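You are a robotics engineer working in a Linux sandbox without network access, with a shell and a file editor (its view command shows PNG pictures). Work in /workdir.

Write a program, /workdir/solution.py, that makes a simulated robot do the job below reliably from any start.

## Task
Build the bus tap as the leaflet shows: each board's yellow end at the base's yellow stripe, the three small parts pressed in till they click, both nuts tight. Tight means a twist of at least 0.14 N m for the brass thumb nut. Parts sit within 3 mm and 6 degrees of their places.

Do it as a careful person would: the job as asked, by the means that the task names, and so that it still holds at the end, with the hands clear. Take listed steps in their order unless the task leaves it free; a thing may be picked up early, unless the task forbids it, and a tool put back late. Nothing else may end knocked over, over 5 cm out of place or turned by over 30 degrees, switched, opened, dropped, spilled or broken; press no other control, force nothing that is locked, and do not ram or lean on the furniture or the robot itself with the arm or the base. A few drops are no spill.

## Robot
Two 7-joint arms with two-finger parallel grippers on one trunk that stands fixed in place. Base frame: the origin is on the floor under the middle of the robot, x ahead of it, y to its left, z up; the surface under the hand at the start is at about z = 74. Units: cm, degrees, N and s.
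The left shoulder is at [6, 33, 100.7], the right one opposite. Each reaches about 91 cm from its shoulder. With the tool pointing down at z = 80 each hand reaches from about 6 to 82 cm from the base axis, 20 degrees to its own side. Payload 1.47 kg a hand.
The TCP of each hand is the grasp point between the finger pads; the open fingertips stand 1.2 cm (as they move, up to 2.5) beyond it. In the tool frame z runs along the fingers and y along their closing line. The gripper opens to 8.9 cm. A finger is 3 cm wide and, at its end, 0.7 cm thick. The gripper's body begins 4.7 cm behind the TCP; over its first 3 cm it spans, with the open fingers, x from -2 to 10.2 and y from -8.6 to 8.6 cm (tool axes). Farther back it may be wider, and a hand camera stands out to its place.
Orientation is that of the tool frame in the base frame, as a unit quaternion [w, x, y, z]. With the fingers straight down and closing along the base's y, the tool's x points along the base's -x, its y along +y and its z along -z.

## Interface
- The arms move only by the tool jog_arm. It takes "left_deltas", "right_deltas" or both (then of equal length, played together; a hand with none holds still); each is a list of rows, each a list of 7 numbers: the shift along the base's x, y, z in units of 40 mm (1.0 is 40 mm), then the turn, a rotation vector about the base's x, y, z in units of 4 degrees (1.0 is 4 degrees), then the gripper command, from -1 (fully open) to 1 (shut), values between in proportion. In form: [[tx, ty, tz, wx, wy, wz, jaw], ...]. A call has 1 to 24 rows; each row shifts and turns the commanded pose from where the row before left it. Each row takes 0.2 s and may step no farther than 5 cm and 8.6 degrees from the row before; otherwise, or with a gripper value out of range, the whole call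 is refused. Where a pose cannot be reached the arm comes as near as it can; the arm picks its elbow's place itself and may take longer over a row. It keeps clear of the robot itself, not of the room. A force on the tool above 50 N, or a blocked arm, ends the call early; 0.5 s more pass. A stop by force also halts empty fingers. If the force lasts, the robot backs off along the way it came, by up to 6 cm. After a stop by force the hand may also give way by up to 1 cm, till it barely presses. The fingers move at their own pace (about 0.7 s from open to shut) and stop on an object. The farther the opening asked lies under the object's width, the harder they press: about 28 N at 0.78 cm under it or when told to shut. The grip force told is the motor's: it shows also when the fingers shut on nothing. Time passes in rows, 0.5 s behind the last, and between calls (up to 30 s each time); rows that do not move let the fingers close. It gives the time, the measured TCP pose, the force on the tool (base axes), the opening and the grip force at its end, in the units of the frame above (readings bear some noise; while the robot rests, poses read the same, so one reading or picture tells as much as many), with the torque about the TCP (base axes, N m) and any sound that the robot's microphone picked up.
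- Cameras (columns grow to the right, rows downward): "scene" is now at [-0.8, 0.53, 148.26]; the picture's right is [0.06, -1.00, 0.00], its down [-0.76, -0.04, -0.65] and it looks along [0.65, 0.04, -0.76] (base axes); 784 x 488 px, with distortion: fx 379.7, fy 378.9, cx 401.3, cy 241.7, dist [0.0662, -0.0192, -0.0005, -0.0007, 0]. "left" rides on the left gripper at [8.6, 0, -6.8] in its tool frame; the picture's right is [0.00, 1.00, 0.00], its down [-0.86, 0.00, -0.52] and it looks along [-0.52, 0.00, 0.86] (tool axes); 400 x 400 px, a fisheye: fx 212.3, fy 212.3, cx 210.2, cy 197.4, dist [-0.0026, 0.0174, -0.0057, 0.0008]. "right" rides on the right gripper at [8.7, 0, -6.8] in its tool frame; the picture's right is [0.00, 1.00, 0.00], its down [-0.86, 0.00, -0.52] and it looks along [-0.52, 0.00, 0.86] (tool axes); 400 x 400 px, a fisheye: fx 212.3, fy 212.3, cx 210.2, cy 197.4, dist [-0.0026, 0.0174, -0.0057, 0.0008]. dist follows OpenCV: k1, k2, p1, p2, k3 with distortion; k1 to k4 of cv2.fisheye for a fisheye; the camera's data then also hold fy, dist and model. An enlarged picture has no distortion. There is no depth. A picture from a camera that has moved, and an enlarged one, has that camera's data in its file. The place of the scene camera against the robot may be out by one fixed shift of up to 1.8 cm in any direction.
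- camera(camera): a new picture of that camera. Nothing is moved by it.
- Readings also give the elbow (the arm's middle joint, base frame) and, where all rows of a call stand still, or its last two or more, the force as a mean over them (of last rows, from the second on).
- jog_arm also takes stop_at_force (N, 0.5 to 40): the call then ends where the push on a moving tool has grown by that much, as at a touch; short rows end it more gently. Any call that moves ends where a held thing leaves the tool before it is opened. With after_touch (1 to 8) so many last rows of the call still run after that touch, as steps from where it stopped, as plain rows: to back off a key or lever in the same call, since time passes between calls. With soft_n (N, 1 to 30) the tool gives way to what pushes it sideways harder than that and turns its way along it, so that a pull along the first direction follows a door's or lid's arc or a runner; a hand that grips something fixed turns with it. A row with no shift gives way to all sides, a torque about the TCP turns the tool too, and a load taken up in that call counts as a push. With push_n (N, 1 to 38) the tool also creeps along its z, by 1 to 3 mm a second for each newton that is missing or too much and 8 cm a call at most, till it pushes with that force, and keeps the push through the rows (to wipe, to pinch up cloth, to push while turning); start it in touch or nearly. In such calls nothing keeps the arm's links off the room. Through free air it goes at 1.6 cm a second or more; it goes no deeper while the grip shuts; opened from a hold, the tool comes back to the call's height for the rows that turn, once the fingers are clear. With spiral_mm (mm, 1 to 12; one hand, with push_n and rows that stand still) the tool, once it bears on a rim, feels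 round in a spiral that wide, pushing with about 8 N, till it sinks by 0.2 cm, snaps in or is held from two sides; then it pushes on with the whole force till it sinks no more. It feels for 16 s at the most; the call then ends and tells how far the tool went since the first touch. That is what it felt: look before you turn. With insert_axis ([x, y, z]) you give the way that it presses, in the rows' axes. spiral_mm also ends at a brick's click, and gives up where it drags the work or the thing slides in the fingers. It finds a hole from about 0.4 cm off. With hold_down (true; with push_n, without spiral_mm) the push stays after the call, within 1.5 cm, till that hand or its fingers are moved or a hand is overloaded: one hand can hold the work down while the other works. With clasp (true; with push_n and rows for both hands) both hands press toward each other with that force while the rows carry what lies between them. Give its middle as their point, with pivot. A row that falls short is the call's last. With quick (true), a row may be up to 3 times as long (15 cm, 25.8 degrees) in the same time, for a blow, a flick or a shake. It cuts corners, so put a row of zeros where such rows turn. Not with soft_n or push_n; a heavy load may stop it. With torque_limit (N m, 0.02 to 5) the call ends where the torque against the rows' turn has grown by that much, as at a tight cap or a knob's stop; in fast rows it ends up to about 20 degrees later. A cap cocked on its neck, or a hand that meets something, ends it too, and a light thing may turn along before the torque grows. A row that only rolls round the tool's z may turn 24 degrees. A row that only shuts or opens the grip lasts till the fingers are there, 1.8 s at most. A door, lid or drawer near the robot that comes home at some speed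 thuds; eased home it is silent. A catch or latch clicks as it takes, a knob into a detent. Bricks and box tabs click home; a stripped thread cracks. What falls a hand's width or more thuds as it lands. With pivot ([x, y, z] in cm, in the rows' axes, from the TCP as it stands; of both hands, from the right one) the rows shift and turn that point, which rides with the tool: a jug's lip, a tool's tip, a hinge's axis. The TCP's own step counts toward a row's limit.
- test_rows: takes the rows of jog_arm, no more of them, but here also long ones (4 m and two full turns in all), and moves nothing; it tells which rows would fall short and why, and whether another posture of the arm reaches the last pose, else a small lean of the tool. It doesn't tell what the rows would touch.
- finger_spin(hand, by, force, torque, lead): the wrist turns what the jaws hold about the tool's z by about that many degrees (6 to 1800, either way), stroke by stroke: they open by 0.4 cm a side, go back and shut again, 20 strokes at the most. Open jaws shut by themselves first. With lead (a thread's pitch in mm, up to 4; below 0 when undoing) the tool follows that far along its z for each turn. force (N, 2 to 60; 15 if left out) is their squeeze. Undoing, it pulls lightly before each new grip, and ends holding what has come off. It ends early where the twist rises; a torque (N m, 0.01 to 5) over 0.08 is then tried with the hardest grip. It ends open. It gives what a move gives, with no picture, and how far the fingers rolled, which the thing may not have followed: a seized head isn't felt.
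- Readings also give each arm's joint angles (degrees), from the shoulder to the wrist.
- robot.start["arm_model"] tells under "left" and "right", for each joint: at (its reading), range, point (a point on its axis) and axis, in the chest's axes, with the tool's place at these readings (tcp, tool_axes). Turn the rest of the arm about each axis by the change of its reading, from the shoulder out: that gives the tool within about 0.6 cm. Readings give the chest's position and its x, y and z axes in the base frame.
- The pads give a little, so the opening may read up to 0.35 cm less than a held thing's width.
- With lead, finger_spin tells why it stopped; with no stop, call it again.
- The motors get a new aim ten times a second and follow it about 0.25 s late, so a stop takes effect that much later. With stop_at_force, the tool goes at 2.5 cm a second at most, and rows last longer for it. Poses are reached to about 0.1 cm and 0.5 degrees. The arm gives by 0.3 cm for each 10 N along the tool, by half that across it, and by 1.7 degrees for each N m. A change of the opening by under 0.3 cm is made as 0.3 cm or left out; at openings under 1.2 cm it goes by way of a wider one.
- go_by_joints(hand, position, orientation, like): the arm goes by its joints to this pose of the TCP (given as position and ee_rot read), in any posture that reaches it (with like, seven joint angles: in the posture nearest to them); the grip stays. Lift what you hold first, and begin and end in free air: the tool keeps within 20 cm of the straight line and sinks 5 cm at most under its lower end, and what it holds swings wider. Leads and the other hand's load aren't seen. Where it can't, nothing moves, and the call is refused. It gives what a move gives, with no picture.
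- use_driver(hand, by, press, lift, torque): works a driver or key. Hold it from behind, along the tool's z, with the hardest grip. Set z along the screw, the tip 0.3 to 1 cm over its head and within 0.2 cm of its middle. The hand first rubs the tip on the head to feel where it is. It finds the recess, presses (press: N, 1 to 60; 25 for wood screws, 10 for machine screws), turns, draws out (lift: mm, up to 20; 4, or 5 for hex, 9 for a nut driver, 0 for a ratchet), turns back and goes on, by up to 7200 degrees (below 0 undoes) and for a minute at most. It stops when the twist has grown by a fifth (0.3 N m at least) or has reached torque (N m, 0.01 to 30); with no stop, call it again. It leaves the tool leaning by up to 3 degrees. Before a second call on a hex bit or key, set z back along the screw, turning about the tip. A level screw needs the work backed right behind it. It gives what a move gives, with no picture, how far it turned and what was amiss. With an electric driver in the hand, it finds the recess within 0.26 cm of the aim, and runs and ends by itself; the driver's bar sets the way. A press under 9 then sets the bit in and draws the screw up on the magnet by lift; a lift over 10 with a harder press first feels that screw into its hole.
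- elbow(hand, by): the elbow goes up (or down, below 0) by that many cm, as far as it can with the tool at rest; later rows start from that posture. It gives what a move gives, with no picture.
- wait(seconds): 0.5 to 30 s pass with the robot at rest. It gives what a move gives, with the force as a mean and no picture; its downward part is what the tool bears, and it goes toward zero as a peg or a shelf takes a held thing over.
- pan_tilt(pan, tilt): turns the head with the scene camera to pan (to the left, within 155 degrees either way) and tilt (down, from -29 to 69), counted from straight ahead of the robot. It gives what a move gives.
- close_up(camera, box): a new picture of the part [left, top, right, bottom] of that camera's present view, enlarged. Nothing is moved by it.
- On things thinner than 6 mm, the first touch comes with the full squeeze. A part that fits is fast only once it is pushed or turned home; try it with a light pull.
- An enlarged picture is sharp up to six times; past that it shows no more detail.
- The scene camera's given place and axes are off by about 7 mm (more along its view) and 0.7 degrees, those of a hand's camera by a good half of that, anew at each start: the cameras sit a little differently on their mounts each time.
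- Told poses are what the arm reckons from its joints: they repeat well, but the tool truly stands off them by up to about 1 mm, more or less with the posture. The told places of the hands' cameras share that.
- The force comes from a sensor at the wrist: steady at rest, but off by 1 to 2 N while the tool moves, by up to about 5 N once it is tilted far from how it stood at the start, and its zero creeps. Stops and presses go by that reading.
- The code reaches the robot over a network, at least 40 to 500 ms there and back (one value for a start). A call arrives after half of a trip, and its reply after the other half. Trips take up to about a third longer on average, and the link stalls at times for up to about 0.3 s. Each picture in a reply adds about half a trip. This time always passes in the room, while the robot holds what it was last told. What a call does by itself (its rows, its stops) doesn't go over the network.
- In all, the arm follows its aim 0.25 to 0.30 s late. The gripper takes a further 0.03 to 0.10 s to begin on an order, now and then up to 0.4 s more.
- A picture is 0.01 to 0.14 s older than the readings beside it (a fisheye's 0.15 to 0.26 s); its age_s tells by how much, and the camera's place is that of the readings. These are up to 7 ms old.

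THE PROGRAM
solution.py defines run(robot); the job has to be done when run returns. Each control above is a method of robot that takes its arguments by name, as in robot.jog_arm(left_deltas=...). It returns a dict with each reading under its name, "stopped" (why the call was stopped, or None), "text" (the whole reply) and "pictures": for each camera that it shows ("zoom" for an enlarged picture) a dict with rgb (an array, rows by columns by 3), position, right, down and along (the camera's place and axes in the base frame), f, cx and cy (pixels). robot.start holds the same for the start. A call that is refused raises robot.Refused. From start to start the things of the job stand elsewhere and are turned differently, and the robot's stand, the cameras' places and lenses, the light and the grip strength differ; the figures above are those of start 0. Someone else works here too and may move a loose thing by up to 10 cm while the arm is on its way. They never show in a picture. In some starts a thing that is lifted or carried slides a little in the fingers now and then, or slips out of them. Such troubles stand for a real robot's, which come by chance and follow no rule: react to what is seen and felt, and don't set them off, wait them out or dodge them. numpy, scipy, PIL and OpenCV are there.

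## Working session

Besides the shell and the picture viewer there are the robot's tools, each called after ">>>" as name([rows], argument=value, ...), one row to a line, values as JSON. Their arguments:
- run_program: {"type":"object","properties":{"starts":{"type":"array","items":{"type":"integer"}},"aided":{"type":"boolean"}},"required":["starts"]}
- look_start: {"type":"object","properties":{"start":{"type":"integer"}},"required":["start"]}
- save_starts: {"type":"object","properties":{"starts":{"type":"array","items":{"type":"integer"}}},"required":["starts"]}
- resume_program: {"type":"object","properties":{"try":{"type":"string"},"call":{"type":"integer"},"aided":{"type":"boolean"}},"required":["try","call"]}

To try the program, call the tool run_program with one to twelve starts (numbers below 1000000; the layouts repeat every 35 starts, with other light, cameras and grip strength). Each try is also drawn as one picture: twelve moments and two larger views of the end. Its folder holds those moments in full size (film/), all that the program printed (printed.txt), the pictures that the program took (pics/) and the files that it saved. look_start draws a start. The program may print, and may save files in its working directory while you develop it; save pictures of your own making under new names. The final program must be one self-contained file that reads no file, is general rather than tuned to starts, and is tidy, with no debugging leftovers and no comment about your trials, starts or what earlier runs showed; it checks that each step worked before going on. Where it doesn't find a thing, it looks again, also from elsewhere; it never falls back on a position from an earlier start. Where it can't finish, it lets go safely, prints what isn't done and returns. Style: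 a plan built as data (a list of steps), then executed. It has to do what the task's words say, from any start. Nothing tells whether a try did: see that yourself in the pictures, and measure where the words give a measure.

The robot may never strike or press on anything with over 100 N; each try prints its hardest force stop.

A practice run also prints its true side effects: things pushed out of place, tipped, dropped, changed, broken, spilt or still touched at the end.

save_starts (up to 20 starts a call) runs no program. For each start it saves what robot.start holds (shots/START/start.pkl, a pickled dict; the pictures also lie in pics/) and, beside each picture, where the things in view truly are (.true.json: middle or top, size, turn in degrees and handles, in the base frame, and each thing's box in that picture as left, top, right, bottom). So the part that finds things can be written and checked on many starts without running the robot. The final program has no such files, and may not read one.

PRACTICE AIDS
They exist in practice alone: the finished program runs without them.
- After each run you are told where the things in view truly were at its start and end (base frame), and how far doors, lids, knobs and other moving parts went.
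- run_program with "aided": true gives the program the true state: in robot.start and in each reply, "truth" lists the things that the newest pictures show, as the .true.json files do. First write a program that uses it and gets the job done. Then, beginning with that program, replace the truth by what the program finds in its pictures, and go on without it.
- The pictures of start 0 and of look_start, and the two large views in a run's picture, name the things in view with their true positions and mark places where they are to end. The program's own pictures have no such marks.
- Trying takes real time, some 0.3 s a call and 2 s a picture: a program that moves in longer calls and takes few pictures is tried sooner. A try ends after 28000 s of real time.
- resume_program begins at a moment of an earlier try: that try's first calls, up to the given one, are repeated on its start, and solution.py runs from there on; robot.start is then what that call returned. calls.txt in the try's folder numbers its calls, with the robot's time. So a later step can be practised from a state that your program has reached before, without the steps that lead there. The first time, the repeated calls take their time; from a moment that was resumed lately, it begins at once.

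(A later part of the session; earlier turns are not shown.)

>>> run_program(starts=[91,65,77,49,51,69,73,78], aided=true)

```text
start 91: the program ran to its end; ended at 1846 s after 901 calls; force stops 0; side effects: none; picture: runs/032_start91/film.png
truly, at the start (base frame, cm): bus tap base middle [55.6, -4.0, 78.1], turned -88.0 degrees; black interface board middle [62.6, 23.1, 76.1], turned -3.0 degrees; green driver board middle [63.0, 31.9, 76.1], turned -3.0 degrees; brown perfboard middle [65.1, 11.3, 76.3], turned 89.0 degrees; white spacer bar middle [89.0, -22.5, 75.4], turned 159.0 degrees; white spacer bar middle [67.9, -16.1, 75.4], turned 3.0 degrees; white spacer bar middle [69.6, 2.3, 75.4], turned 95.0 degrees; white spacer bar middle [64.6, -22.9, 75.4], turned 27.0 degrees; blue transceiver module middle [56.3, -15.5, 75.2], turned 83.0 degrees; red isolator module middle [72.7, 15.4, 75.2], turned -88.0 degrees; purple resistor plug middle [67.6, -6.0, 74.8], turned -81.0 degrees; brass thumb nut middle [73.7, 9.2, 74.9], turned 115.0 degrees; brass thumb nut middle [75.2, -1.6, 74.9], turned -56.0 degrees
truly, at the end (base frame, cm): bus tap base middle [55.2, -3.9, 78.1], turned -91.0 degrees; black interface board middle [55.2, -3.5, 76.2], turned -91.0 degrees; green driver board middle [55.1, -3.6, 78.7], turned -91.0 degrees; brown perfboard middle [55.1, -3.6, 81.5], turned -91.0 degrees; white spacer bar middle [55.0, -8.2, 79.6], turned 89.0 degrees; white spacer bar middle [55.1, -8.2, 77.1], turned 89.0 degrees; white spacer bar middle [55.3, 0.4, 77.1], turned 90.0 degrees; white spacer bar middle [55.2, 0.4, 79.6], turned 89.0 degrees; blue transceiver module middle [55.2, -2.1, 77.0], turned -91.0 degrees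; red isolator module middle [55.1, -5.6, 77.0], turned -91.0 degrees; purple resistor plug middle [55.1, -5.3, 79.5], turned -90.0 degrees; brass thumb nut middle [57.0, -8.2, 82.1], turned -104.0 degrees; brass thumb nut middle [53.1, 0.4, 81.9], turned 53.0 degrees; teal battery cell middle [61.3, -43.3, 78.1], turned -90.0 degrees; teal battery cell middle [63.3, -38.5, 78.1], turned -90.0 degrees; new gear middle [62.2, 47.1, 74.8], turned -90.0 degrees
Trouble: no spacer was found where a hand can take it.
Trouble: the fingers did not get hold of the spacer.
Trouble: the spacer slipped out of the fingers.
Trouble: the right hand did not get where it should (it fell short).
Trouble: the fingers did not get hold of the nut.
The bus tap is built.
calls 901 clock 1846.0 real 3525

start 65: the program ran to its end; ended at 1315 s after 629 calls; force stops 0; side effects: none; picture: runs/032_start65/film.png
truly, at the start (base frame, cm): bus tap base middle [54.0, 15.5, 78.2], turned 50.0 degrees; black interface board middle [60.6, 39.0, 76.1], turned 3.0 degrees; green driver board middle [60.2, 47.8, 76.1], turned 3.0 degrees; brown perfboard middle [68.5, 25.1, 75.7], turned -105.0 degrees; white spacer bar middle [69.9, 11.6, 75.4], turned 97.0 degrees; white spacer bar middle [58.3, -8.6, 75.4], turned -20.0 degrees; white spacer bar middle [58.5, 1.4, 75.4], turned -128.0 degrees; white spacer bar middle [52.5, -0.9, 75.4], turned -15.0 degrees; blue transceiver module middle [69.8, -8.6, 75.6], turned -119.0 degrees; red isolator module middle [78.9, -10.5, 75.2], turned -120.0 degrees; purple resistor plug middle [65.5, -18.2, 74.8], turned -61.0 degrees; brass thumb nut middle [70.4, 15.5, 74.9], turned 160.0 degrees; teal battery cell middle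 [58.3, -23.5, 78.1], turned -90.0 degrees; teal battery cell middle [56.3, -28.3, 78.1], turned -90.0 degrees; teal battery cell middle [62.3, -23.5, 78.1], turned -90.0 degrees; teal battery cell middle [60.3, -28.3, 78.1], turned -90.0 degrees
truly, at the end (base frame, cm): bus tap base middle [53.7, 15.7, 78.2], turned 50.0 degrees; black interface board middle [53.4, 15.4, 76.3], turned 50.0 degrees; green driver board middle [53.5, 15.5, 78.8], turned 50.0 degrees; brown perfboard middle [53.5, 15.4, 81.6], turned 50.0 degrees; white spacer bar middle [50.9, 12.4, 79.7], turned 50.0 degrees; white spacer bar middle [56.5, 19.0, 77.1], turned 50.0 degrees; white spacer bar middle [56.4, 19.0, 79.7], turned 50.0 degrees; white spacer bar middle [50.9, 12.4, 77.1], turned -130.0 degrees; blue transceiver module middle [52.5, 14.3, 77.1], turned 50.0 degrees; purple resistor plug middle [54.6, 16.8, 79.6], turned 50.0 degrees; brass thumb nut middle [54.9, 20.3, 82.1], turned -102.0 degrees; brass thumb nut middle [52.5, 11.1, 82.1], turned -84.0 degrees; teal battery cell middle [56.3, -28.3, 78.1], turned -90.0 degrees; battery pack base middle [61.8, -52.2, 78.3], turned -90.0 degrees; new gear middle [57.2, 62.1, 74.8], turned -90.0 degrees; board rest middle [60.9, 39.0, 74.9], turned -87.0 degrees
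The bus tap is built.
calls 629 clock 1314.4 real 2768

start 77: the program ran to its end; ended at 1097 s after 640 calls; force stops 0; side effects: none; picture: runs/032_start77/film.png
truly, at the start (base frame, cm): bus tap base middle [54.8, -0.1, 78.2], turned -90.0 degrees; black interface board middle [56.5, 23.0, 76.1], turned 9.0 degrees; green driver board middle [55.1, 31.7, 76.1], turned 9.0 degrees; brown perfboard middle [51.6, 12.9, 75.8], turned 168.0 degrees; white spacer bar middle [49.2, -25.1, 75.4], turned -31.0 degrees; white spacer bar middle [43.5, -10.2, 75.2], turned 142.0 degrees; white spacer bar middle [42.5, -17.7, 75.2], turned -136.0 degrees; white spacer bar middle [52.2, -16.9, 75.4], turned -78.0 degrees; blue transceiver module middle [50.5, -11.4, 75.2], turned -160.0 degrees; red isolator module middle [77.7, -21.7, 75.2], turned 154.0 degrees; purple resistor plug middle [53.3, -31.3, 74.7], turned -151.0 degrees; brass thumb nut middle [65.3, 0.0, 74.9], turned 20.0 degrees; brass thumb nut middle [55.4, -11.3, 74.9], turned -145.0 degrees; teal battery cell middle [53.3, -38.5, 78.1], turned -90.0 degrees; teal battery cell middle [57.3, -38.5, 78.1], turned -90.0 degrees; teal battery cell middle [51.3, -43.3, 78.1], turned -90.0 degrees
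truly, at the end (base frame, cm): bus tap base middle [54.5, -0.3, 78.2], turned -91.0 degrees; black interface board middle [54.4, -0.1, 76.3], turned -92.0 degrees; green driver board middle [54.4, -0.1, 78.8], turned -91.0 degrees; brown perfboard middle [54.5, 0.0, 81.6], turned -92.0 degrees; white spacer bar middle [54.6, 3.9, 77.1], turned 88.0 degrees; white spacer bar middle [54.3, -4.6, 79.7], turned 88.0 degrees; white spacer bar middle [54.4, -4.6, 77.1], turned -91.0 degrees; white spacer bar middle [54.6, 3.9, 79.7], turned -91.0 degrees; blue transceiver module middle [54.5, 1.3, 77.1], turned -92.0 degrees; purple resistor plug middle [54.4, -1.8, 79.6], turned 89.0 degrees; brass thumb nut middle [52.6, 4.0, 82.1], turned 163.0 degrees; brass thumb nut middle [56.4, -4.7, 82.1], turned -105.0 degrees; teal battery cell middle [51.3, -43.3, 78.1], turned -90.0 degrees; red knurled nut middle [58.2, 62.1, 85.9], turned -90.0 degrees; teal battery cell middle [53.3, -38.5, 78.1], turned -90.0 degrees; teal battery cell middle [55.3, -43.3, 78.1], turned -90.0 degrees
The bus tap is built.
calls 640 clock 1096.7 real 2383

start 49: the program ran to its end; ended at 1333 s after 757 calls; force stops 0; side effects: none; picture: runs/032_start49/film.png
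truly, at the start (base frame, cm): bus tap base middle [62.2, 14.4, 78.2], turned -122.0 degrees; black interface board middle [67.0, 38.2, 76.1], turned -10.0 degrees; green driver board middle [68.6, 46.9, 76.1], turned -10.0 degrees; brown perfboard middle [65.4, 29.5, 76.3], turned -10.0 degrees; white spacer bar middle [76.9, 30.9, 75.4], turned 165.0 degrees; white spacer bar middle [82.4, -4.5, 75.4], turned 173.0 degrees; white spacer bar middle [61.4, -10.5, 75.4], turned 115.0 degrees; white spacer bar middle [69.1, -7.0, 75.4], turned 25.0 degrees; blue transceiver module middle [62.0, -4.4, 75.2], turned -93.0 degrees; red isolator module middle [82.8, -11.8, 75.2], turned 150.0 degrees; purple resistor plug middle [74.4, 11.6, 74.8], turned -134.0 degrees; brass thumb nut middle [76.9, 23.3, 74.9], turned 36.0 degrees; brass thumb nut middle [73.8, 18.2, 74.9], turned 52.0 degrees; teal battery cell middle [63.3, -23.5, 78.1], turned -90.0 degrees; teal battery cell middle [61.3, -28.3, 78.1], turned -90.0 degrees
truly, at the end (base frame, cm): bus tap base middle [61.9, 14.4, 78.2], turned -122.0 degrees; black interface board middle [62.0, 14.7, 76.3], turned -122.0 degrees; green driver board middle [62.0, 14.7, 78.8], turned -122.0 degrees; brown perfboard middle [62.0, 14.6, 81.6], turned -122.0 degrees; white spacer bar middle [64.1, 18.0, 77.1], turned -122.0 degrees; white spacer bar middle [64.2, 18.0, 79.7], turned 58.0 degrees; white spacer bar middle [59.5, 10.8, 77.1], turned 58.0 degrees; white spacer bar middle [59.6, 10.8, 79.7], turned 58.0 degrees; blue transceiver module middle [62.7, 15.9, 77.1], turned -122.0 degrees; purple resistor plug middle [61.1, 13.2, 79.6], turned -122.0 degrees; brass thumb nut middle [61.3, 9.7, 82.1],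 turned 14.0 degrees; brass thumb nut middle [62.5, 19.1, 82.1], turned -148.0 degrees; teal battery cell middle [61.3, -28.3, 78.1], turned -90.0 degrees; new gear middle [62.2, 62.1, 74.8], turned -90.0 degrees; battery pack base middle [66.8, -52.2, 78.3], turned -90.0 degrees
The bus tap is built.
calls 757 clock 1332.6 real 2708

start 51: the program ran to its end; ended at 1553 s after 797 calls; force stops 0; side effects: none; picture: runs/032_start51/film.png
truly, at the start (base frame, cm): bus tap base middle [39.5, -0.7, 78.0], turned -67.0 degrees; black interface board middle [54.8, 17.4, 76.1], turned -7.0 degrees; green driver board middle [55.9, 26.1, 76.1], turned -7.0 degrees; brown perfboard middle [57.7, -1.6, 74.9], turned 21.0 degrees; white spacer bar middle [52.8, -25.2, 75.4], turned -165.0 degrees; white spacer bar middle [39.0, 14.1, 75.2], turned -164.0 degrees; white spacer bar middle [75.6, -24.3, 75.4], turned 30.0 degrees; white spacer bar middle [69.5, -12.2, 75.4], turned 170.0 degrees; blue transceiver module middle [58.1, -14.8, 75.2], turned 29.0 degrees; red isolator module middle [57.6, -24.0, 75.2], turned -46.0 degrees; purple resistor plug middle [64.1, 13.0, 74.8], turned -92.0 degrees; brass thumb nut middle [65.8, 0.7, 74.9], turned 58.0 degrees; brass thumb nut middle [62.6, -4.4, 74.9], turned 58.0 degrees; teal battery cell middle [53.3, -38.5, 78.1], turned -90.0 degrees; teal battery cell middle [57.3, -38.5, 78.1], turned -90.0 degrees; teal battery cell middle [51.3, -43.3, 78.1], turned -90.0 degrees
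truly, at the end (base frame, cm): bus tap base middle [39.0, -0.9, 78.0], turned -68.0 degrees; black interface board middle [38.9, -0.7, 76.1], turned -68.0 degrees; green driver board middle [38.9, -0.7, 78.6], turned -68.0 degrees; brown perfboard middle [38.9, -0.7, 81.4], turned -67.0 degrees; white spacer bar middle [40.7, -4.9, 76.9], turned 112.0 degrees; white spacer bar middle [37.3, 3.0, 76.9], turned 112.0 degrees; white spacer bar middle [37.3, 3.0, 79.5], turned 112.0 degrees; white spacer bar middle [40.7, -4.9, 79.5], turned -68.0 degrees; blue transceiver module middle [38.3, 0.6, 76.9], turned -68.0 degrees; red isolator module middle [39.6, -2.6, 76.9], turned -68.0 degrees; purple resistor plug middle [39.5, -2.3, 79.4], turned -67.0 degrees; brass thumb nut middle [35.5, 2.3, 81.9], turned -144.0 degrees; brass thumb nut middle [42.5, -4.1, 81.9], turned 115.0 degrees; teal battery cell middle [51.3, -43.3, 78.1], turned -90.0 degrees; red knurled nut middle [58.2, 62.1, 85.9], turned -90.0 degrees; teal battery cell middle [53.3, -38.5, 78.1], turned -90.0 degrees
Trouble: the fingers did not get hold of the spacer.
Trouble: the fingers did not get hold of the spacer.
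The bus tap is built.
calls 797 clock 1552.7 real 2994

start 69: the program ran to its end; ended at 1135 s after 623 calls; force stops 0; side effects: none; picture: runs/032_start69/film.png
truly, at the start (base frame, cm): bus tap base middle [54.6, 11.4, 78.2], turned 98.0 degrees; black interface board middle [56.8, 34.1, 76.1], turned -1.0 degrees; green driver board middle [57.0, 42.9, 76.1], turned -1.0 degrees; brown perfboard middle [56.6, 25.3, 76.3], turned -1.0 degrees; white spacer bar middle [73.0, -24.0, 75.4], turned -58.0 degrees; white spacer bar middle [46.4, 22.6, 75.4], turned -179.0 degrees; white spacer bar middle [76.9, -15.4, 75.4], turned 147.0 degrees; white spacer bar middle [65.7, 5.5, 75.4], turned 66.0 degrees; blue transceiver module middle [50.4, -6.0, 75.2], turned -57.0 degrees; red isolator module middle [68.1, 21.0, 75.2], turned 151.0 degrees; purple resistor plug middle [55.4, 0.3, 74.8], turned -29.0 degrees; brass thumb nut middle [67.8, 15.9, 74.9], turned -34.0 degrees; brass thumb nut middle [70.5, 9.9, 74.9], turned 80.0 degrees; teal battery cell middle [53.3, -28.5, 78.1], turned -90.0 degrees; teal battery cell middle [57.3, -28.5, 78.1], turned -90.0 degrees; teal battery cell middle [51.3, -33.3, 78.1], turned -90.0 degrees
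truly, at the end (base frame, cm): bus tap base middle [54.4, 11.5, 78.2], turned 98.0 degrees; black interface board middle [54.4, 11.3, 76.3], turned 99.0 degrees; green driver board middle [54.4, 11.3, 78.8], turned 99.0 degrees; brown perfboard middle [54.5, 11.2, 81.6], turned 98.0 degrees; white spacer bar middle [53.8, 15.8, 77.1], turned 98.0 degrees; white spacer bar middle [55.1, 7.3, 77.1], turned -82.0 degrees; white spacer bar middle [53.8, 15.7, 79.7], turned -81.0 degrees; white spacer bar middle [55.1, 7.3, 79.7], turned 99.0 degrees; blue transceiver module middle [54.6, 9.9, 77.1], turned 99.0 degrees; red isolator module middle [54.1, 13.2, 77.1], turned 99.0 degrees; purple resistor plug middle [54.2, 12.9, 79.6], turned -82.0 degrees; brass thumb nut middle [51.8, 15.5, 82.1], turned -16.0 degrees; brass thumb nut middle [57.0, 7.6, 82.1], turned 143.0 degrees; teal battery cell middle [51.3, -33.3, 78.1], turned -90.0 degrees; new gear middle [52.2, 57.1, 74.8], turned -90.0 degrees; teal battery cell middle [55.3, -33.3, 78.1], turned -90.0 degrees
The bus tap is built.
calls 623 clock 1135.2 real 2519

start 73: the program ran to its end; ended at 1878 s after 935 calls; force stops 0; side effects: none; picture: runs/032_start73/film.png
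truly, at the start (base frame, cm): bus tap base middle [59.3, 5.8, 78.2], turned 40.0 degrees; black interface board middle [66.7, 31.0, 76.1], turned -27.0 degrees; green driver board middle [70.7, 38.8, 76.1], turned -27.0 degrees; brown perfboard middle [59.6, 24.6, 76.3], turned 142.0 degrees; white spacer bar middle [73.5, -21.0, 75.3], turned 77.0 degrees; white spacer bar middle [66.2, -7.4, 75.4], turned -161.0 degrees; white spacer bar middle [47.3, -10.6, 75.2], turned -139.0 degrees; white spacer bar middle [84.3, -19.2, 75.4], turned -158.0 degrees; blue transceiver module middle [71.3, 11.8, 75.2], turned -48.0 degrees; red isolator module middle [61.8, -14.2, 75.2], turned -174.0 degrees; purple resistor plug middle [43.3, -0.5, 74.6], turned -59.0 degrees; brass thumb nut middle [76.0, 9.2, 74.9], turned 14.0 degrees; brass thumb nut middle [71.7, 5.2, 74.9], turned -37.0 degrees; teal battery cell middle [63.3, -28.5, 78.1], turned -90.0 degrees; teal battery cell middle [61.3, -33.3, 78.1], turned -90.0 degrees; teal battery cell middle [67.3, -28.5, 78.1], turned -90.0 degrees
truly, at the end (base frame, cm): bus tap base middle [59.2, 6.0, 78.2], turned 41.0 degrees; black interface board middle [58.9, 5.8, 76.3], turned 41.0 degrees; green driver board middle [58.9, 5.9, 78.8], turned 41.0 degrees; brown perfboard middle [59.0, 5.9, 81.6], turned 41.0 degrees; white spacer bar middle [55.9, 3.2, 77.2], turned 41.0 degrees; white spacer bar middle [55.9, 3.3, 79.7], turned -139.0 degrees; white spacer bar middle [62.4, 8.9, 77.2], turned -139.0 degrees; white spacer bar middle [62.4, 8.9, 79.7], turned -139.0 degrees; blue transceiver module middle [57.9, 4.9, 77.1], turned 41.0 degrees; red isolator module middle [60.4, 7.1, 77.1], turned 41.0 degrees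; purple resistor plug middle [60.2, 7.0, 79.6], turned 40.0 degrees; brass thumb nut middle [57.2, 1.7, 82.1], turned -34.0 degrees; brass thumb nut middle [61.1, 10.3, 81.8], turned -157.0 degrees; teal battery cell middle [61.3, -33.3, 78.1], turned -90.0 degrees; new gear middle [62.2, 57.1, 74.8], turned -90.0 degrees; teal battery cell middle [65.3, -33.3, 78.1], turned -90.0 degrees
Trouble: the black board slipped out of the fingers.
Trouble: the blue module is no longer where it was.
Trouble: the blue module slipped out of the fingers.
Trouble: the spacer slipped out of the fingers.
Trouble: the robot refused a move (it found no way there; nothing moved).
Trouble: the base is no longer where it was.
Trouble: the base is no longer where it was.
The bus tap is built.
calls 935 clock 1878.2 real 3933

start 78: the program ran to its end; ended at 1102 s after 590 calls; force stops 0; side effects: none; picture: runs/032_start78/film.png
truly, at the start (base frame, cm): bus tap base middle [56.1, 4.1, 78.2], turned 5.0 degrees; black interface board middle [57.4, 23.4, 76.1], turned -5.0 degrees; green driver board middle [58.3, 32.1, 76.1], turned -5.0 degrees; brown perfboard middle [70.2, 18.2, 75.6], turned -86.0 degrees; white spacer bar middle [69.6, -0.3, 75.4], turned 86.0 degrees; white spacer bar middle [62.5, -10.9, 75.4], turned -157.0 degrees; white spacer bar middle [65.1, -26.3, 75.4], turned 64.0 degrees; white spacer bar middle [69.2, 6.4, 75.4], turned -156.0 degrees; blue transceiver module middle [43.5, -5.1, 75.0], turned 75.0 degrees; red isolator module middle [46.3, -21.6, 75.0], turned 135.0 degrees; purple resistor plug middle [57.9, -19.2, 74.8], turned 155.0 degrees; brass thumb nut middle [72.3, 12.3, 74.9], turned 94.0 degrees;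 brass thumb nut middle [60.0, -4.1, 74.9], turned 82.0 degrees; teal battery cell middle [58.3, -33.5, 78.1], turned -90.0 degrees; teal battery cell middle [56.3, -38.3, 78.1], turned -90.0 degrees; teal battery cell middle [62.3, -33.5, 78.1], turned -90.0 degrees
truly, at the end (base frame, cm): bus tap base middle [56.0, 4.0, 78.2], turned 5.0 degrees; black interface board middle [55.7, 3.9, 76.3], turned 6.0 degrees; green driver board middle [55.7, 4.0, 78.8], turned 5.0 degrees; brown perfboard middle [55.8, 4.0, 81.6], turned 5.0 degrees; white spacer bar middle [60.3, 4.4, 77.2], turned -175.0 degrees; white spacer bar middle [51.7, 3.6, 79.7], turned -175.0 degrees; white spacer bar middle [51.7, 3.6, 77.1], turned 5.0 degrees; white spacer bar middle [60.3, 4.4, 79.7], turned 5.0 degrees; blue transceiver module middle [54.3, 3.8, 77.1], turned 6.0 degrees; red isolator module middle [57.6, 4.1, 77.1], turned 6.0 degrees; purple resistor plug middle [57.4, 4.1, 79.6], turned 6.0 degrees; brass thumb nut middle [51.9, 1.6, 82.1], turned -129.0 degrees; brass thumb nut middle [60.1, 6.4, 82.1], turned -100.0 degrees; teal battery cell middle [56.3, -38.3, 78.1], turned -90.0 degrees; new gear middle [57.2, 52.1, 74.8], turned -90.0 degrees; teal battery cell middle [60.3, -38.3, 78.1], turned -90.0 degrees
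The bus tap is built.
calls 590 clock 1101.5 real 2272
```

```bash
cd /workdir; for s in 65 77 49; do grep -A25 "===== plug_in red" runs/032_start$s/log.txt | grep "merit seating\|snap" | cut -c1-170; done; for s in 91 51 73; do echo "### $s"; grep -n "=====\|!!\|BASE ANEW" runs/032_start$s/log.txt | cut -c1-150; done
```

```text
[174 t352 r522]      jog_arm left {'push_n': 24} [55.13, 16.85, 79.75] F [-1.7, 0.3, 23.6] T [0.06, 0.18, -0.02] w 1.99  snap 
[179 t312 r464]      jog_arm left {'push_n': 24} [61.12, 12.75, 79.62] F [-1.9, 0.2, 23.0] T [0.04, 0.17, 0.05] w 1.98  snap 
[186 t319 r481]    merit seating 186 1.07 [0.96 0.96] [ 1.69 -0.08  1.86]/[ 0.  -0.5  0.7]   TRUE d[ 0.12  0.16 -0.02] yaw-122.0 tilt0
### 91
22:[33 t69 r101] ===== stack black board [0.  0.  0.6] False
44:[74 t143 r232] ===== plug_in blue module [-1.7   0.    1.88] False
64:[113 t214 r336] ===== plug_in red module [1.7  0.   1.88] False
84:[154 t292 r453] ===== stack spacer [-4.3   0.    1.96] False
108:[194 t373 r606] ===== stack spacer [4.3  0.   1.96] False
133:[234 t443 r763] ===== stack green board [0.   0.   3.16] False
155:[275 t512 r911] ===== plug_in purple plug [1.5  0.   4.44] False
188:[356 t676 r1197] ===== stack spacer [-4.3   0.    4.52] False
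208:[396 t745 r1369] ===== stack spacer [4.3  0.   4.52] False
299:[572 t1111 r1954] !! carry_out no spacer was found where a hand can take it
300:[572 t1111 r1954] ===== stack spacer [4.3  0.   4.52] False
313:[603 t1172 r2038] !! pick the fingers did not get hold of the spacer
314:[603 t1172 r2038] !! carry_out the fingers did not get hold of the spacer
315:[603 t1172 r2038] ===== stack spacer [4.3  0.   4.52] False
333:[659 t1290 r2208] !! follow the spacer slipped out of the fingers clock: 1289.8; left_position: [33.88, 47.95, 104.0]; left_ee_rot: [0.0, -0.26, 0
334:[659 t1290 r2208] !! line_up the spacer slipped out of the fingers
335:[659 t1290 r2208] !! carry_out the spacer slipped out of the fingers
336:[659 t1290 r2208] ===== stack spacer [4.3  0.   4.52] True
362:[677 t1327 r2263] !! follow the right hand did not get where it should (it fell short) clock: 1326.8; left_position: [33.88, 47.96, 104.0]; left_e
363:[677 t1327 r2263] !! carry_out the right hand did not get where it should (it fell short)
364:[677 t1327 r2263] ===== stack spacer [4.3  0.   4.52] True
411:[732 t1432 r2548] ===== stack brown board [0.   0.   5.72] False
433:[774 t1509 r2739] ===== stack nut [4.3  2.   6.58] False
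455:[818 t1638 r3072] ===== stack nut [-4.3  -2.    6.58] False
461:[841 t1688 r3137] !! pick the fingers did not get hold of the nut
462:[841 t1688 r3137] !! carry_out the fingers did not get hold of the nut
463:[841 t1688 r3137] ===== stack nut [-4.3  -2.    6.58] False
### 51
22:[36 t71 r106] ===== stack black board [0.  0.  0.6] False
44:[77 t145 r230] ===== plug_in blue module [-1.7   0.    1.88] False
65:[117 t215 r333] ===== plug_in red module [1.7  0.   1.88] False
85:[157 t290 r449] ===== stack spacer [-4.3   0.    1.96] False
110:[201 t369 r586] ===== stack spacer [4.3  0.   1.96] False
135:[241 t436 r730] ===== stack green board [0.   0.   3.16] False
155:[280 t505 r860] ===== plug_in purple plug [1.5  0.   4.44] False
187:[372 t682 r1180] ===== stack spacer [-4.3   0.    4.52] False
220:[445 t822 r1408] !! pick the fingers did not get hold of the spacer
221:[445 t822 r1408] !! carry_out the fingers did not get hold of the spacer
222:[445 t822 r1408] ===== stack spacer [-4.3   0.    4.52] False
253:[496 t906 r1624] ===== stack spacer [4.3  0.   4.52] False
270:[528 t957 r1716] !! pick the fingers did not get hold of the spacer
271:[528 t957 r1716] !! carry_out the fingers did not get hold of the spacer
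272:[528 t957 r1716] ===== stack spacer [4.3  0.   4.52] False
306:[600 t1093 r2019] ===== stack brown board [0.   0.   5.72] False
324:[639 t1164 r2148] ===== stack nut [4.3  2.   6.58] False
341:[677 t1273 r2441] ===== stack nut [-4.3  -2.    6.58] False
### 73
22:[35 t63 r96] ===== stack black board [0.  0.  0.6] False
30:[61 t111 r162] !! follow the black board slipped out of the fingers clock: 110.9; left_position: [64.83, 24.62, 87.48]; left_ee_rot: [0.003, 0.77, 
31:[61 t111 r162] !! line_up the black board slipped out of the fingers
32:[61 t111 r162] !! carry_out the black board slipped out of the fingers
33:[61 t111 r162] ===== stack black board [0.  0.  0.6] True
72:[110 t202 r302] ===== plug_in blue module [-1.7   0.    1.88] False
78:[126 t231 r341] !! pick the blue module is no longer where it was
79:[126 t231 r341] !! carry_out the blue module is no longer where it was
80:[126 t231 r341] ===== plug_in blue module [-1.7   0.    1.88] False
97:[181 t343 r497] !! follow the blue module slipped out of the fingers clock: 343.4; left_position: [43.36, 31.76, 87.35]; left_ee_rot: [-0.395, 0.34
98:[181 t343 r497] !! carry_out the blue module slipped out of the fingers
99:[181 t343 r497] ===== plug_in blue module [-1.7   0.    1.88] True
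129:[255 t480 r723] ===== plug_in red module [1.7  0.   1.88] False
155:[319 t593 r914] ===== stack spacer [-4.3   0.    1.96] False
177:[362 t670 r1060] ===== stack spacer [4.3  0.   1.96] False
202:[408 t747 r1224] ===== stack green board [0.   0.   3.16] False
224:[446 t812 r1381] ===== plug_in purple plug [1.5  0.   4.44] False
251:[517 t955 r1683] ===== stack spacer [-4.3   0.    4.52] False
271:[557 t1018 r1858] ===== stack spacer [4.3  0.   4.52] False
288:[601 t1103 r1981] !! follow the spacer slipped out of the fingers clock: 1103.4; left_position: [34.01, 48.02, 104.05]; left_ee_rot: [-0.001, -0.2
289:[601 t1103 r1981] !! carry_out the spacer slipped out of the fingers
290:[601 t1103 r1981] ===== stack spacer [4.3  0.   4.52] True
334:[675 t1243 r2194] !! line_up the robot refused a move (it found no way there; nothing moved)
335:[675 t1243 r2194] !! carry_out the robot refused a move (it found no way there; nothing moved)
336:[675 t1243 r2194] ===== stack spacer [4.3  0.   4.52] True
385:[740 t1370 r2512] ===== stack brown board [0.   0.   5.72] False
405:[781 t1437 r2657] ===== stack nut [4.3  2.   6.58] False
421:[819 t1549 r2966] !! track the base is no longer where it was
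422:[819 t1549 r2966] !! seating the base is no longer where it was
423:[819 t1549 r2966] !! carry_out the base is no longer where it was
424:[819 t1549 r2966] ===== stack nut [4.3  2.   6.58] True
431:[841 t1627 r3266] !! track the base is no longer where it was
432:[841 t1627 r3266] !! seating the base is no longer where it was
433:[841 t1627 r3266] !! carry_out the base is no longer where it was
434:[841 t1627 r3266] ===== stack nut [4.3  2.   6.58] True
444:[864 t1712 r3598] ===== stack nut [-4.3  -2.    6.58] False
```

```bash
cd /workdir; f(){ sed -n "$2" runs/032_start$1/log.txt | cut -c1-${3:-215}; echo; }; grep -B3 -A3 "off press" runs/032_start65/log.txt | grep -A12 "\[174 " | grep "seating" | cut -c1-170 | head -2; f 91 '208,216p;299,336p'; f 91 '356,363p' 900; f 91 '455,462p'
```

```text
[181 t360 r541]    merit seating 181 1.07 [0.99 0.95] [1.63 0.05 1.9 ]/[ 0.1 -0.4 -0.5]   TRUE d[-0.08 -0.11 -0.04] yaw50.0 tilt0
[396 t745 r1369] ===== stack spacer [4.3  0.   4.52] False
[401 t753 r1384]   recognise spacer [401] scene 0.73 [0.66 0.91]  [ 73.84 -14.55  75.41]/[-5.3 38.7 -3.6]   TRUE d[15.16 -7.95 -0.01] yaw159.0 tilt0
[404 t760 r1392]   recognise spacer [404]  0.59 [0.51 0.75]  [ 74.17 -14.57  75.13]/[142.3 -90.   38. ]   TRUE d[14.83 -7.93  0.27] yaw159.0 tilt0
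[408 t769 r1406]   recognise spacer [404, 408]  0.36 [0.13 0.9 ]  [ 74.72 -14.39  74.4 ]/[ -71.8  -85.5 -170. ]   TRUE d[14.28 -8.11  1.  ] yaw159.0 tilt0
[409 t769 r1409]   recognise spacer [409] scene 0.49 [0.39 0.93]  [87.69 25.43 74.39]/[-109.2  -79.7 -149.3]   TRUE d[-32.39 -25.03   2.71] yaw92.0 tilt2
[410 t769 r1412]   recognise spacer [410] scene 0.49 [0.41 0.68]  [60.39 13.12 76.  ]/[ 4.4 26.9  4.8]   TRUE d[ -5.09 -12.72   1.1 ] yaw92.0 tilt2
[411 t769 r1415]   recognise spacer [411] scene 0.48 [0.27 1.  ]  [86.28 43.36 74.74]/[-168.8  -73.5  -86.1]   TRUE d[-30.98 -42.96   2.36] yaw92.0 tilt2
[412 t769 r1418]   recognise spacer [412] scene 0.63 [0.55 0.94]  [ 74.08 -20.01  75.18]/[18.8 36.6 13.1]   TRUE d[14.92 -2.49  0.22] yaw159.0 tilt0
[413 t769 r1420]   recognise spacer [413] scene 0.47 [0.36 0.72]  [ 86.17 -48.58  74.59]/[123.9 -81.6 -52.7]   TRUE d[ 2.83 26.08  0.81] yaw159.0 tilt0
[572 t1111 r1954] !! carry_out no spacer was found where a hand can take it
[572 t1111 r1954] ===== stack spacer [4.3  0.   4.52] False
[576 t1117 r1966]   recognise spacer [576] scene 0.73 [0.66 0.91]  [ 73.88 -14.55  75.37]/[-7.1 38.5 -4.9]   TRUE d[15.12 -7.95  0.03] yaw159.0 tilt0
[577 t1117 r1968]   recognise spacer [577] scene 0.49 [0.41 0.93]  [87.72 25.44 74.38]/[-110.3  -79.3 -148.2]   TRUE d[-32.42 -25.04   2.72] yaw92.0 tilt2
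[578 t1117 r1970]   recognise spacer [578] scene 0.60 [0.54 0.73]  [60.82 12.24 74.5 ]/[ -1.6 -83.4  90.5]   TRUE d[ -5.52 -11.84   2.6 ] yaw92.0 tilt2
[579 t1117 r1972]   recognise spacer [579] scene 0.42 [0.27 1.  ]  [86.46 43.43 74.7 ]/[-166.7  -69.4  -88.9]   TRUE d[-31.16 -43.03   2.4 ] yaw92.0 tilt2
[580 t1117 r1974]   recognise spacer [580] scene 0.75 [0.65 0.97]  [ 73.92 -20.78  75.33]/[170.  -38.6   7. ]   TRUE d[15.08 -1.72  0.07] yaw159.0 tilt0
[581 t1117 r1976]   recognise spacer [581] scene 0.52 [0.38 0.86]  [ 84.92 -48.83  74.66]/[ 179.   -66.2 -179.4]   TRUE d[ 4.08 26.33  0.74] yaw159.0 tilt0
[582 t1117 r1978]   recognise spacer [582] scene 0.64 [0.69 0.54]  [ 74.   -11.66  75.26]/[166.2 -37.9   9.5]   TRUE d[ 15.   -10.84   0.14] yaw159.0 tilt0
[583 t1117 r1980]   recognise spacer [583] scene 0.77 [0.87 0.53]  [ 89.2  -22.64  75.23]/[159.4   0.8  -0.2]   TRUE d[-0.2   0.14  0.17] yaw159.0 tilt0
[587 t1132 r1991]   recognise spacer [587]  0.97 [0.96 0.99]  [ 89.07 -22.47  75.23]/[159.7   4.7  -3.7]   TRUE d[-0.07 -0.03  0.17] yaw159.0 tilt0
[591 t1144 r2005]   recognise spacer [587, 591]  0.85 [0.67 0.83]  [ 88.94 -22.46  75.39]/[159.3  -0.4  -0. ]   TRUE d[ 0.06 -0.04  0.01] yaw159.0 tilt0
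[591 t1144 r2006]   plan right stage cost 3.79 w4.6 o5.8 gc3.13 [ 87.82 -22.65  76.88] yaw-171 tilt45 -> [ 48.3 -28.9  76.7] yaw75 tilt45 0.9s
[597 t1161 r2025]    merit pick 597 0.86 [0.82 0.97] [ 88.95 -22.49  75.39]/[159.4  -0.4  -0. ]   TRUE d[ 0.05 -0.01  0.01] yaw159.0 tilt0
[603 t1172 r2038] !! pick the fingers did not get hold of the spacer
[603 t1172 r2038] !! carry_out the fingers did not get hold of the spacer
[603 t1172 r2038] ===== stack spacer [4.3  0.   4.52] False
[608 t1181 r2055]   recognise spacer [608] scene 0.49 [0.27 1.  ]  [86.24 43.41 74.71]/[-166.   -75.   -88.5]   TRUE d[-30.94 -43.01   2.39] yaw92.0 tilt2
[609 t1181 r2058]   recognise spacer [609] scene 0.71 [0.62 0.93]  [ 73.93 -14.53  75.3 ]/[ 2.6 39.1  1.8]   TRUE d[16.37 -7.97  0.1 ] yaw96.0 tilt0
[610 t1181 r2061]   recognise spacer [610] scene 0.59 [0.53 0.73]  [60.79 12.23 74.52]/[ -3.4 -83.4  92.5]   TRUE d[ -5.49 -11.83   2.58] yaw92.0 tilt2
[611 t1181 r2063]   recognise spacer [611] scene 0.44 [0.49 0.87]  [86.27 24.7  74.66]/[-141.4  -61.5  153. ]   TRUE d[-30.97 -24.3    2.44] yaw92.0 tilt2
[612 t1181 r2065]   recognise spacer [612] scene 0.81 [0.84 0.75]  [ 89.64 -22.36  75.8 ]/[96.5  0.   0.1]   TRUE d[ 0.66 -0.14 -0.4 ] yaw96.0 tilt0
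[616 t1194 r2076]   recognise spacer [616]  0.91 [0.87 0.99]  [ 90.35 -22.39  75.04]/[96.3 -0.7 -4.8]   TRUE d[-0.05 -0.11  0.36] yaw96.0 tilt0
[620 t1205 r2090]   recognise spacer [616, 620]  0.87 [0.84 0.85]  [ 90.21 -22.46  75.4 ]/[96.9  0.4  0. ]   TRUE d[ 0.09 -0.04 -0.  ] yaw96.0 tilt0
[620 t1205 r2092]   plan right stage cost 4.79 w1.0 o2.2 gc1.19 [ 88.77 -22.63  77.  ] yaw-173 tilt45 -> [ 48.   -28.55  76.8 ] yaw90 tilt45 1.4s
[626 t1223 r2115]    merit pick 626 0.82 [0.77 0.96] [ 90.22 -22.47  75.4 ]/[96.9  0.3  0. ]   TRUE d[ 0.08 -0.03 -0.  ] yaw96.0 tilt0
[632 t1234 r2129]   picked 1.15 offset [-0.    0.    0.04] [ 18.  70. -16.  58.  41.  10. -26.]
[637 t1250 r2158]      jog_arm right {'stop_at_force': 3} [48.06, -28.55, 77.06] F [-0.1, -0.2, 0.2] T [-0.04, 0.07, 0.02] w 1.15 stopped in row 7 (right hand): the force on the tool changed by as much as was asked;
[642 t1258 r2169]   recognise spacer [642]  0.92 [0.89 0.99]  [ 47.95 -29.89  75.18]/[-0.2 -0.6  0.1]   TRUE d[ 0.05 -0.01  0.02] yaw-1.0 tilt0
[645 t1263 r2175]   recognise spacer [642, 645]  0.90 [0.85 0.99]  [ 47.95 -29.88  75.21]/[-0.2 -0.6 -0.1]   TRUE d[ 0.05 -0.02 -0.01] yaw-1.0 tilt0
[645 t1263 r2175]   plan right FINAL cost 0.54 w5.2 o6.4 gc0.00 [ 47.93 -29.88  77.15] yaw180 tilt1 -> [55.39 -8.36 81.56] yaw-88 tilt2 0.0s
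[650 t1273 r2187]    merit pick 650 0.79 [0.77 0.86] [ 47.95 -29.89  75.21]/[179.7   0.5   0.1]   TRUE d[ 0.05 -0.01 -0.01] yaw-1.0 tilt0
[657 t1286 r2201]   picked 5.11 offset [0.01 0.   0.01] [ 49.  12. -44. 139.  15.  33.  -6.]
[659 t1290 r2208]      jog_arm right {} [53.31, -14.2, 88.03] F [-0.4, -0.7, -0.3] T [0.08, -0.03, 0.01] w 0.0 stopped in row 12 (right hand): the held thing left the tool; the commanded pose is now th thud 
[659 t1290 r2208] !! follow the spacer slipped out of the fingers clock: 1289.8; left_position: [33.88, 47.95, 104.0]; left_ee_rot: [0.0, -0.26, 0.965, -0.003]; left_contact_force: [-0.6, -0.3, -0.5]; left_wrist_tor
[659 t1290 r2208] !! line_up the spacer slipped out of the fingers
[659 t1290 r2208] !! carry_out the spacer slipped out of the fingers
[659 t1290 r2208] ===== stack spacer [4.3  0.   4.52] True

[671 t1307 r2239]   recognise spacer [671]  0.82 [0.74 1.  ]  [70.32 -8.   82.1 ]/[ 94.2 -83.6  -9.9]   TRUE d[-14.72  -0.2   -5.  ] yaw92.0 tilt2
[671 t1307 r2239]   recognise spacer [671]  0.51 [0.61 0.6 ]  [56.71 -2.64 82.04]/[-117.8  -74.8  122.3]   TRUE d[-1.51  2.94 -2.44] yaw91.0 tilt2
[671 t1307 r2240]   recognise spacer [671]  0.55 [0.63 0.36]  [52.81 -5.57 83.05]/[-101.9  -84.1  103.3]   TRUE d[ 2.79 -2.63 -5.95] yaw92.0 tilt2
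[671 t1307 r2240]   recognise spacer [671]  0.41 [0.47 0.28]  [55.16 -6.64 83.2 ]/[-148.1  -83.8 -119.7]   TRUE d[ 0.44 -1.56 -6.1 ] yaw92.0 tilt2
[671 t1307 r2240]   from hand [55.37 -3.98 78.42] ['[72.43 -8.7  78.96]/[ 36.2 -84.9  53.1]', '[71.58 -8.33 80.16]/[ 43.8 -84.9  45.5]']
[674 t1319 r2253]   recognise spacer [674]  0.76 [0.74 0.81]  [ 73.96 -10.56  80.96]/[ 45.9 -81.7 133.6]   TRUE d[-18.36   2.36  -3.86] yaw92.0 tilt2
[677 t1327 r2263] !! follow the right hand did not get where it should (it fell short) clock: 1326.8; left_position: [33.88, 47.96, 104.0]; left_ee_rot: [-0.001, -0.261, 0.965, -0.004]; left_contact_force: [-0.3, -0.4, -0.6]; left_mean force: [-0.28, -0.33, -0.6]; left_wrist_torque: [0.08, -0.05, 0.01]; left_width: 2.06; left_grasp_force: 0.0; left_joint angles: [28.0, -45.5, -39.7, 132.4, -26.8, 86.1, -150.0]; left_elbow: [-8.4, 44.52, 124.1]; right_position: [72.88, -11.84, 91.94]; right_ee_rot: [-0.044, 0.783, -0.621, -0.019]; right_contact_force: [-0.2, -0.4, 0.0]; right_mean force: [0.16, -0.66, -0.11]; right_wrist_torque: [0.06, 0.0, 0.0]; right_width: 0.8; right_grasp_force: 0.1; right_joint angles: [35.3, 59.5, -48.8, 46.6, 45.7, 84.8, 78.5]; right_elbow: [30.31, -20.6, 112.6]; right joi
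[677 t1327 r2263] !! carry_out the right hand did not get where it should (it fell short)

[818 t1638 r3072] ===== stack nut [-4.3  -2.    6.58] False
[823 t1646 r3085]   recognise nut [823] scene 0.87 [0.9 0.8]  [75.4  -1.61 74.72]/[13.4 -0.1  0. ]   TRUE d[-0.2   0.01  0.18] yaw-56.0 tilt0
[826 t1654 r3093]   recognise nut [826]  0.75 [0.76 0.74]  [75.11 -1.48 74.98]/[104.6 -10.3   0. ]   TRUE d[ 0.09 -0.12 -0.08] yaw-56.0 tilt0
[829 t1660 r3102]   recognise nut [826, 829]  0.71 [0.67 0.77]  [75.14 -1.58 74.89]/[-33.4  -0.1  -0. ]   TRUE d[ 0.06 -0.02  0.01] yaw-56.0 tilt0
[829 t1660 r3105]   plan right stage cost 1.42 w2.1 o3.3 gc0.60 [75.48 -1.49 77.05] yaw-166 tilt15 -> [ 48.25 -30.25  76.87] yaw135 tilt15 2.8s
[835 t1678 r3124]    merit pick 835 0.67 [0.54 0.98] [75.14 -1.56 74.89]/[13.  -0.1 -0.1]   TRUE d[ 0.06 -0.04  0.01] yaw-56.0 tilt0
[841 t1688 r3137] !! pick the fingers did not get hold of the nut
[841 t1688 r3137] !! carry_out the fingers did not get hold of the nut
```

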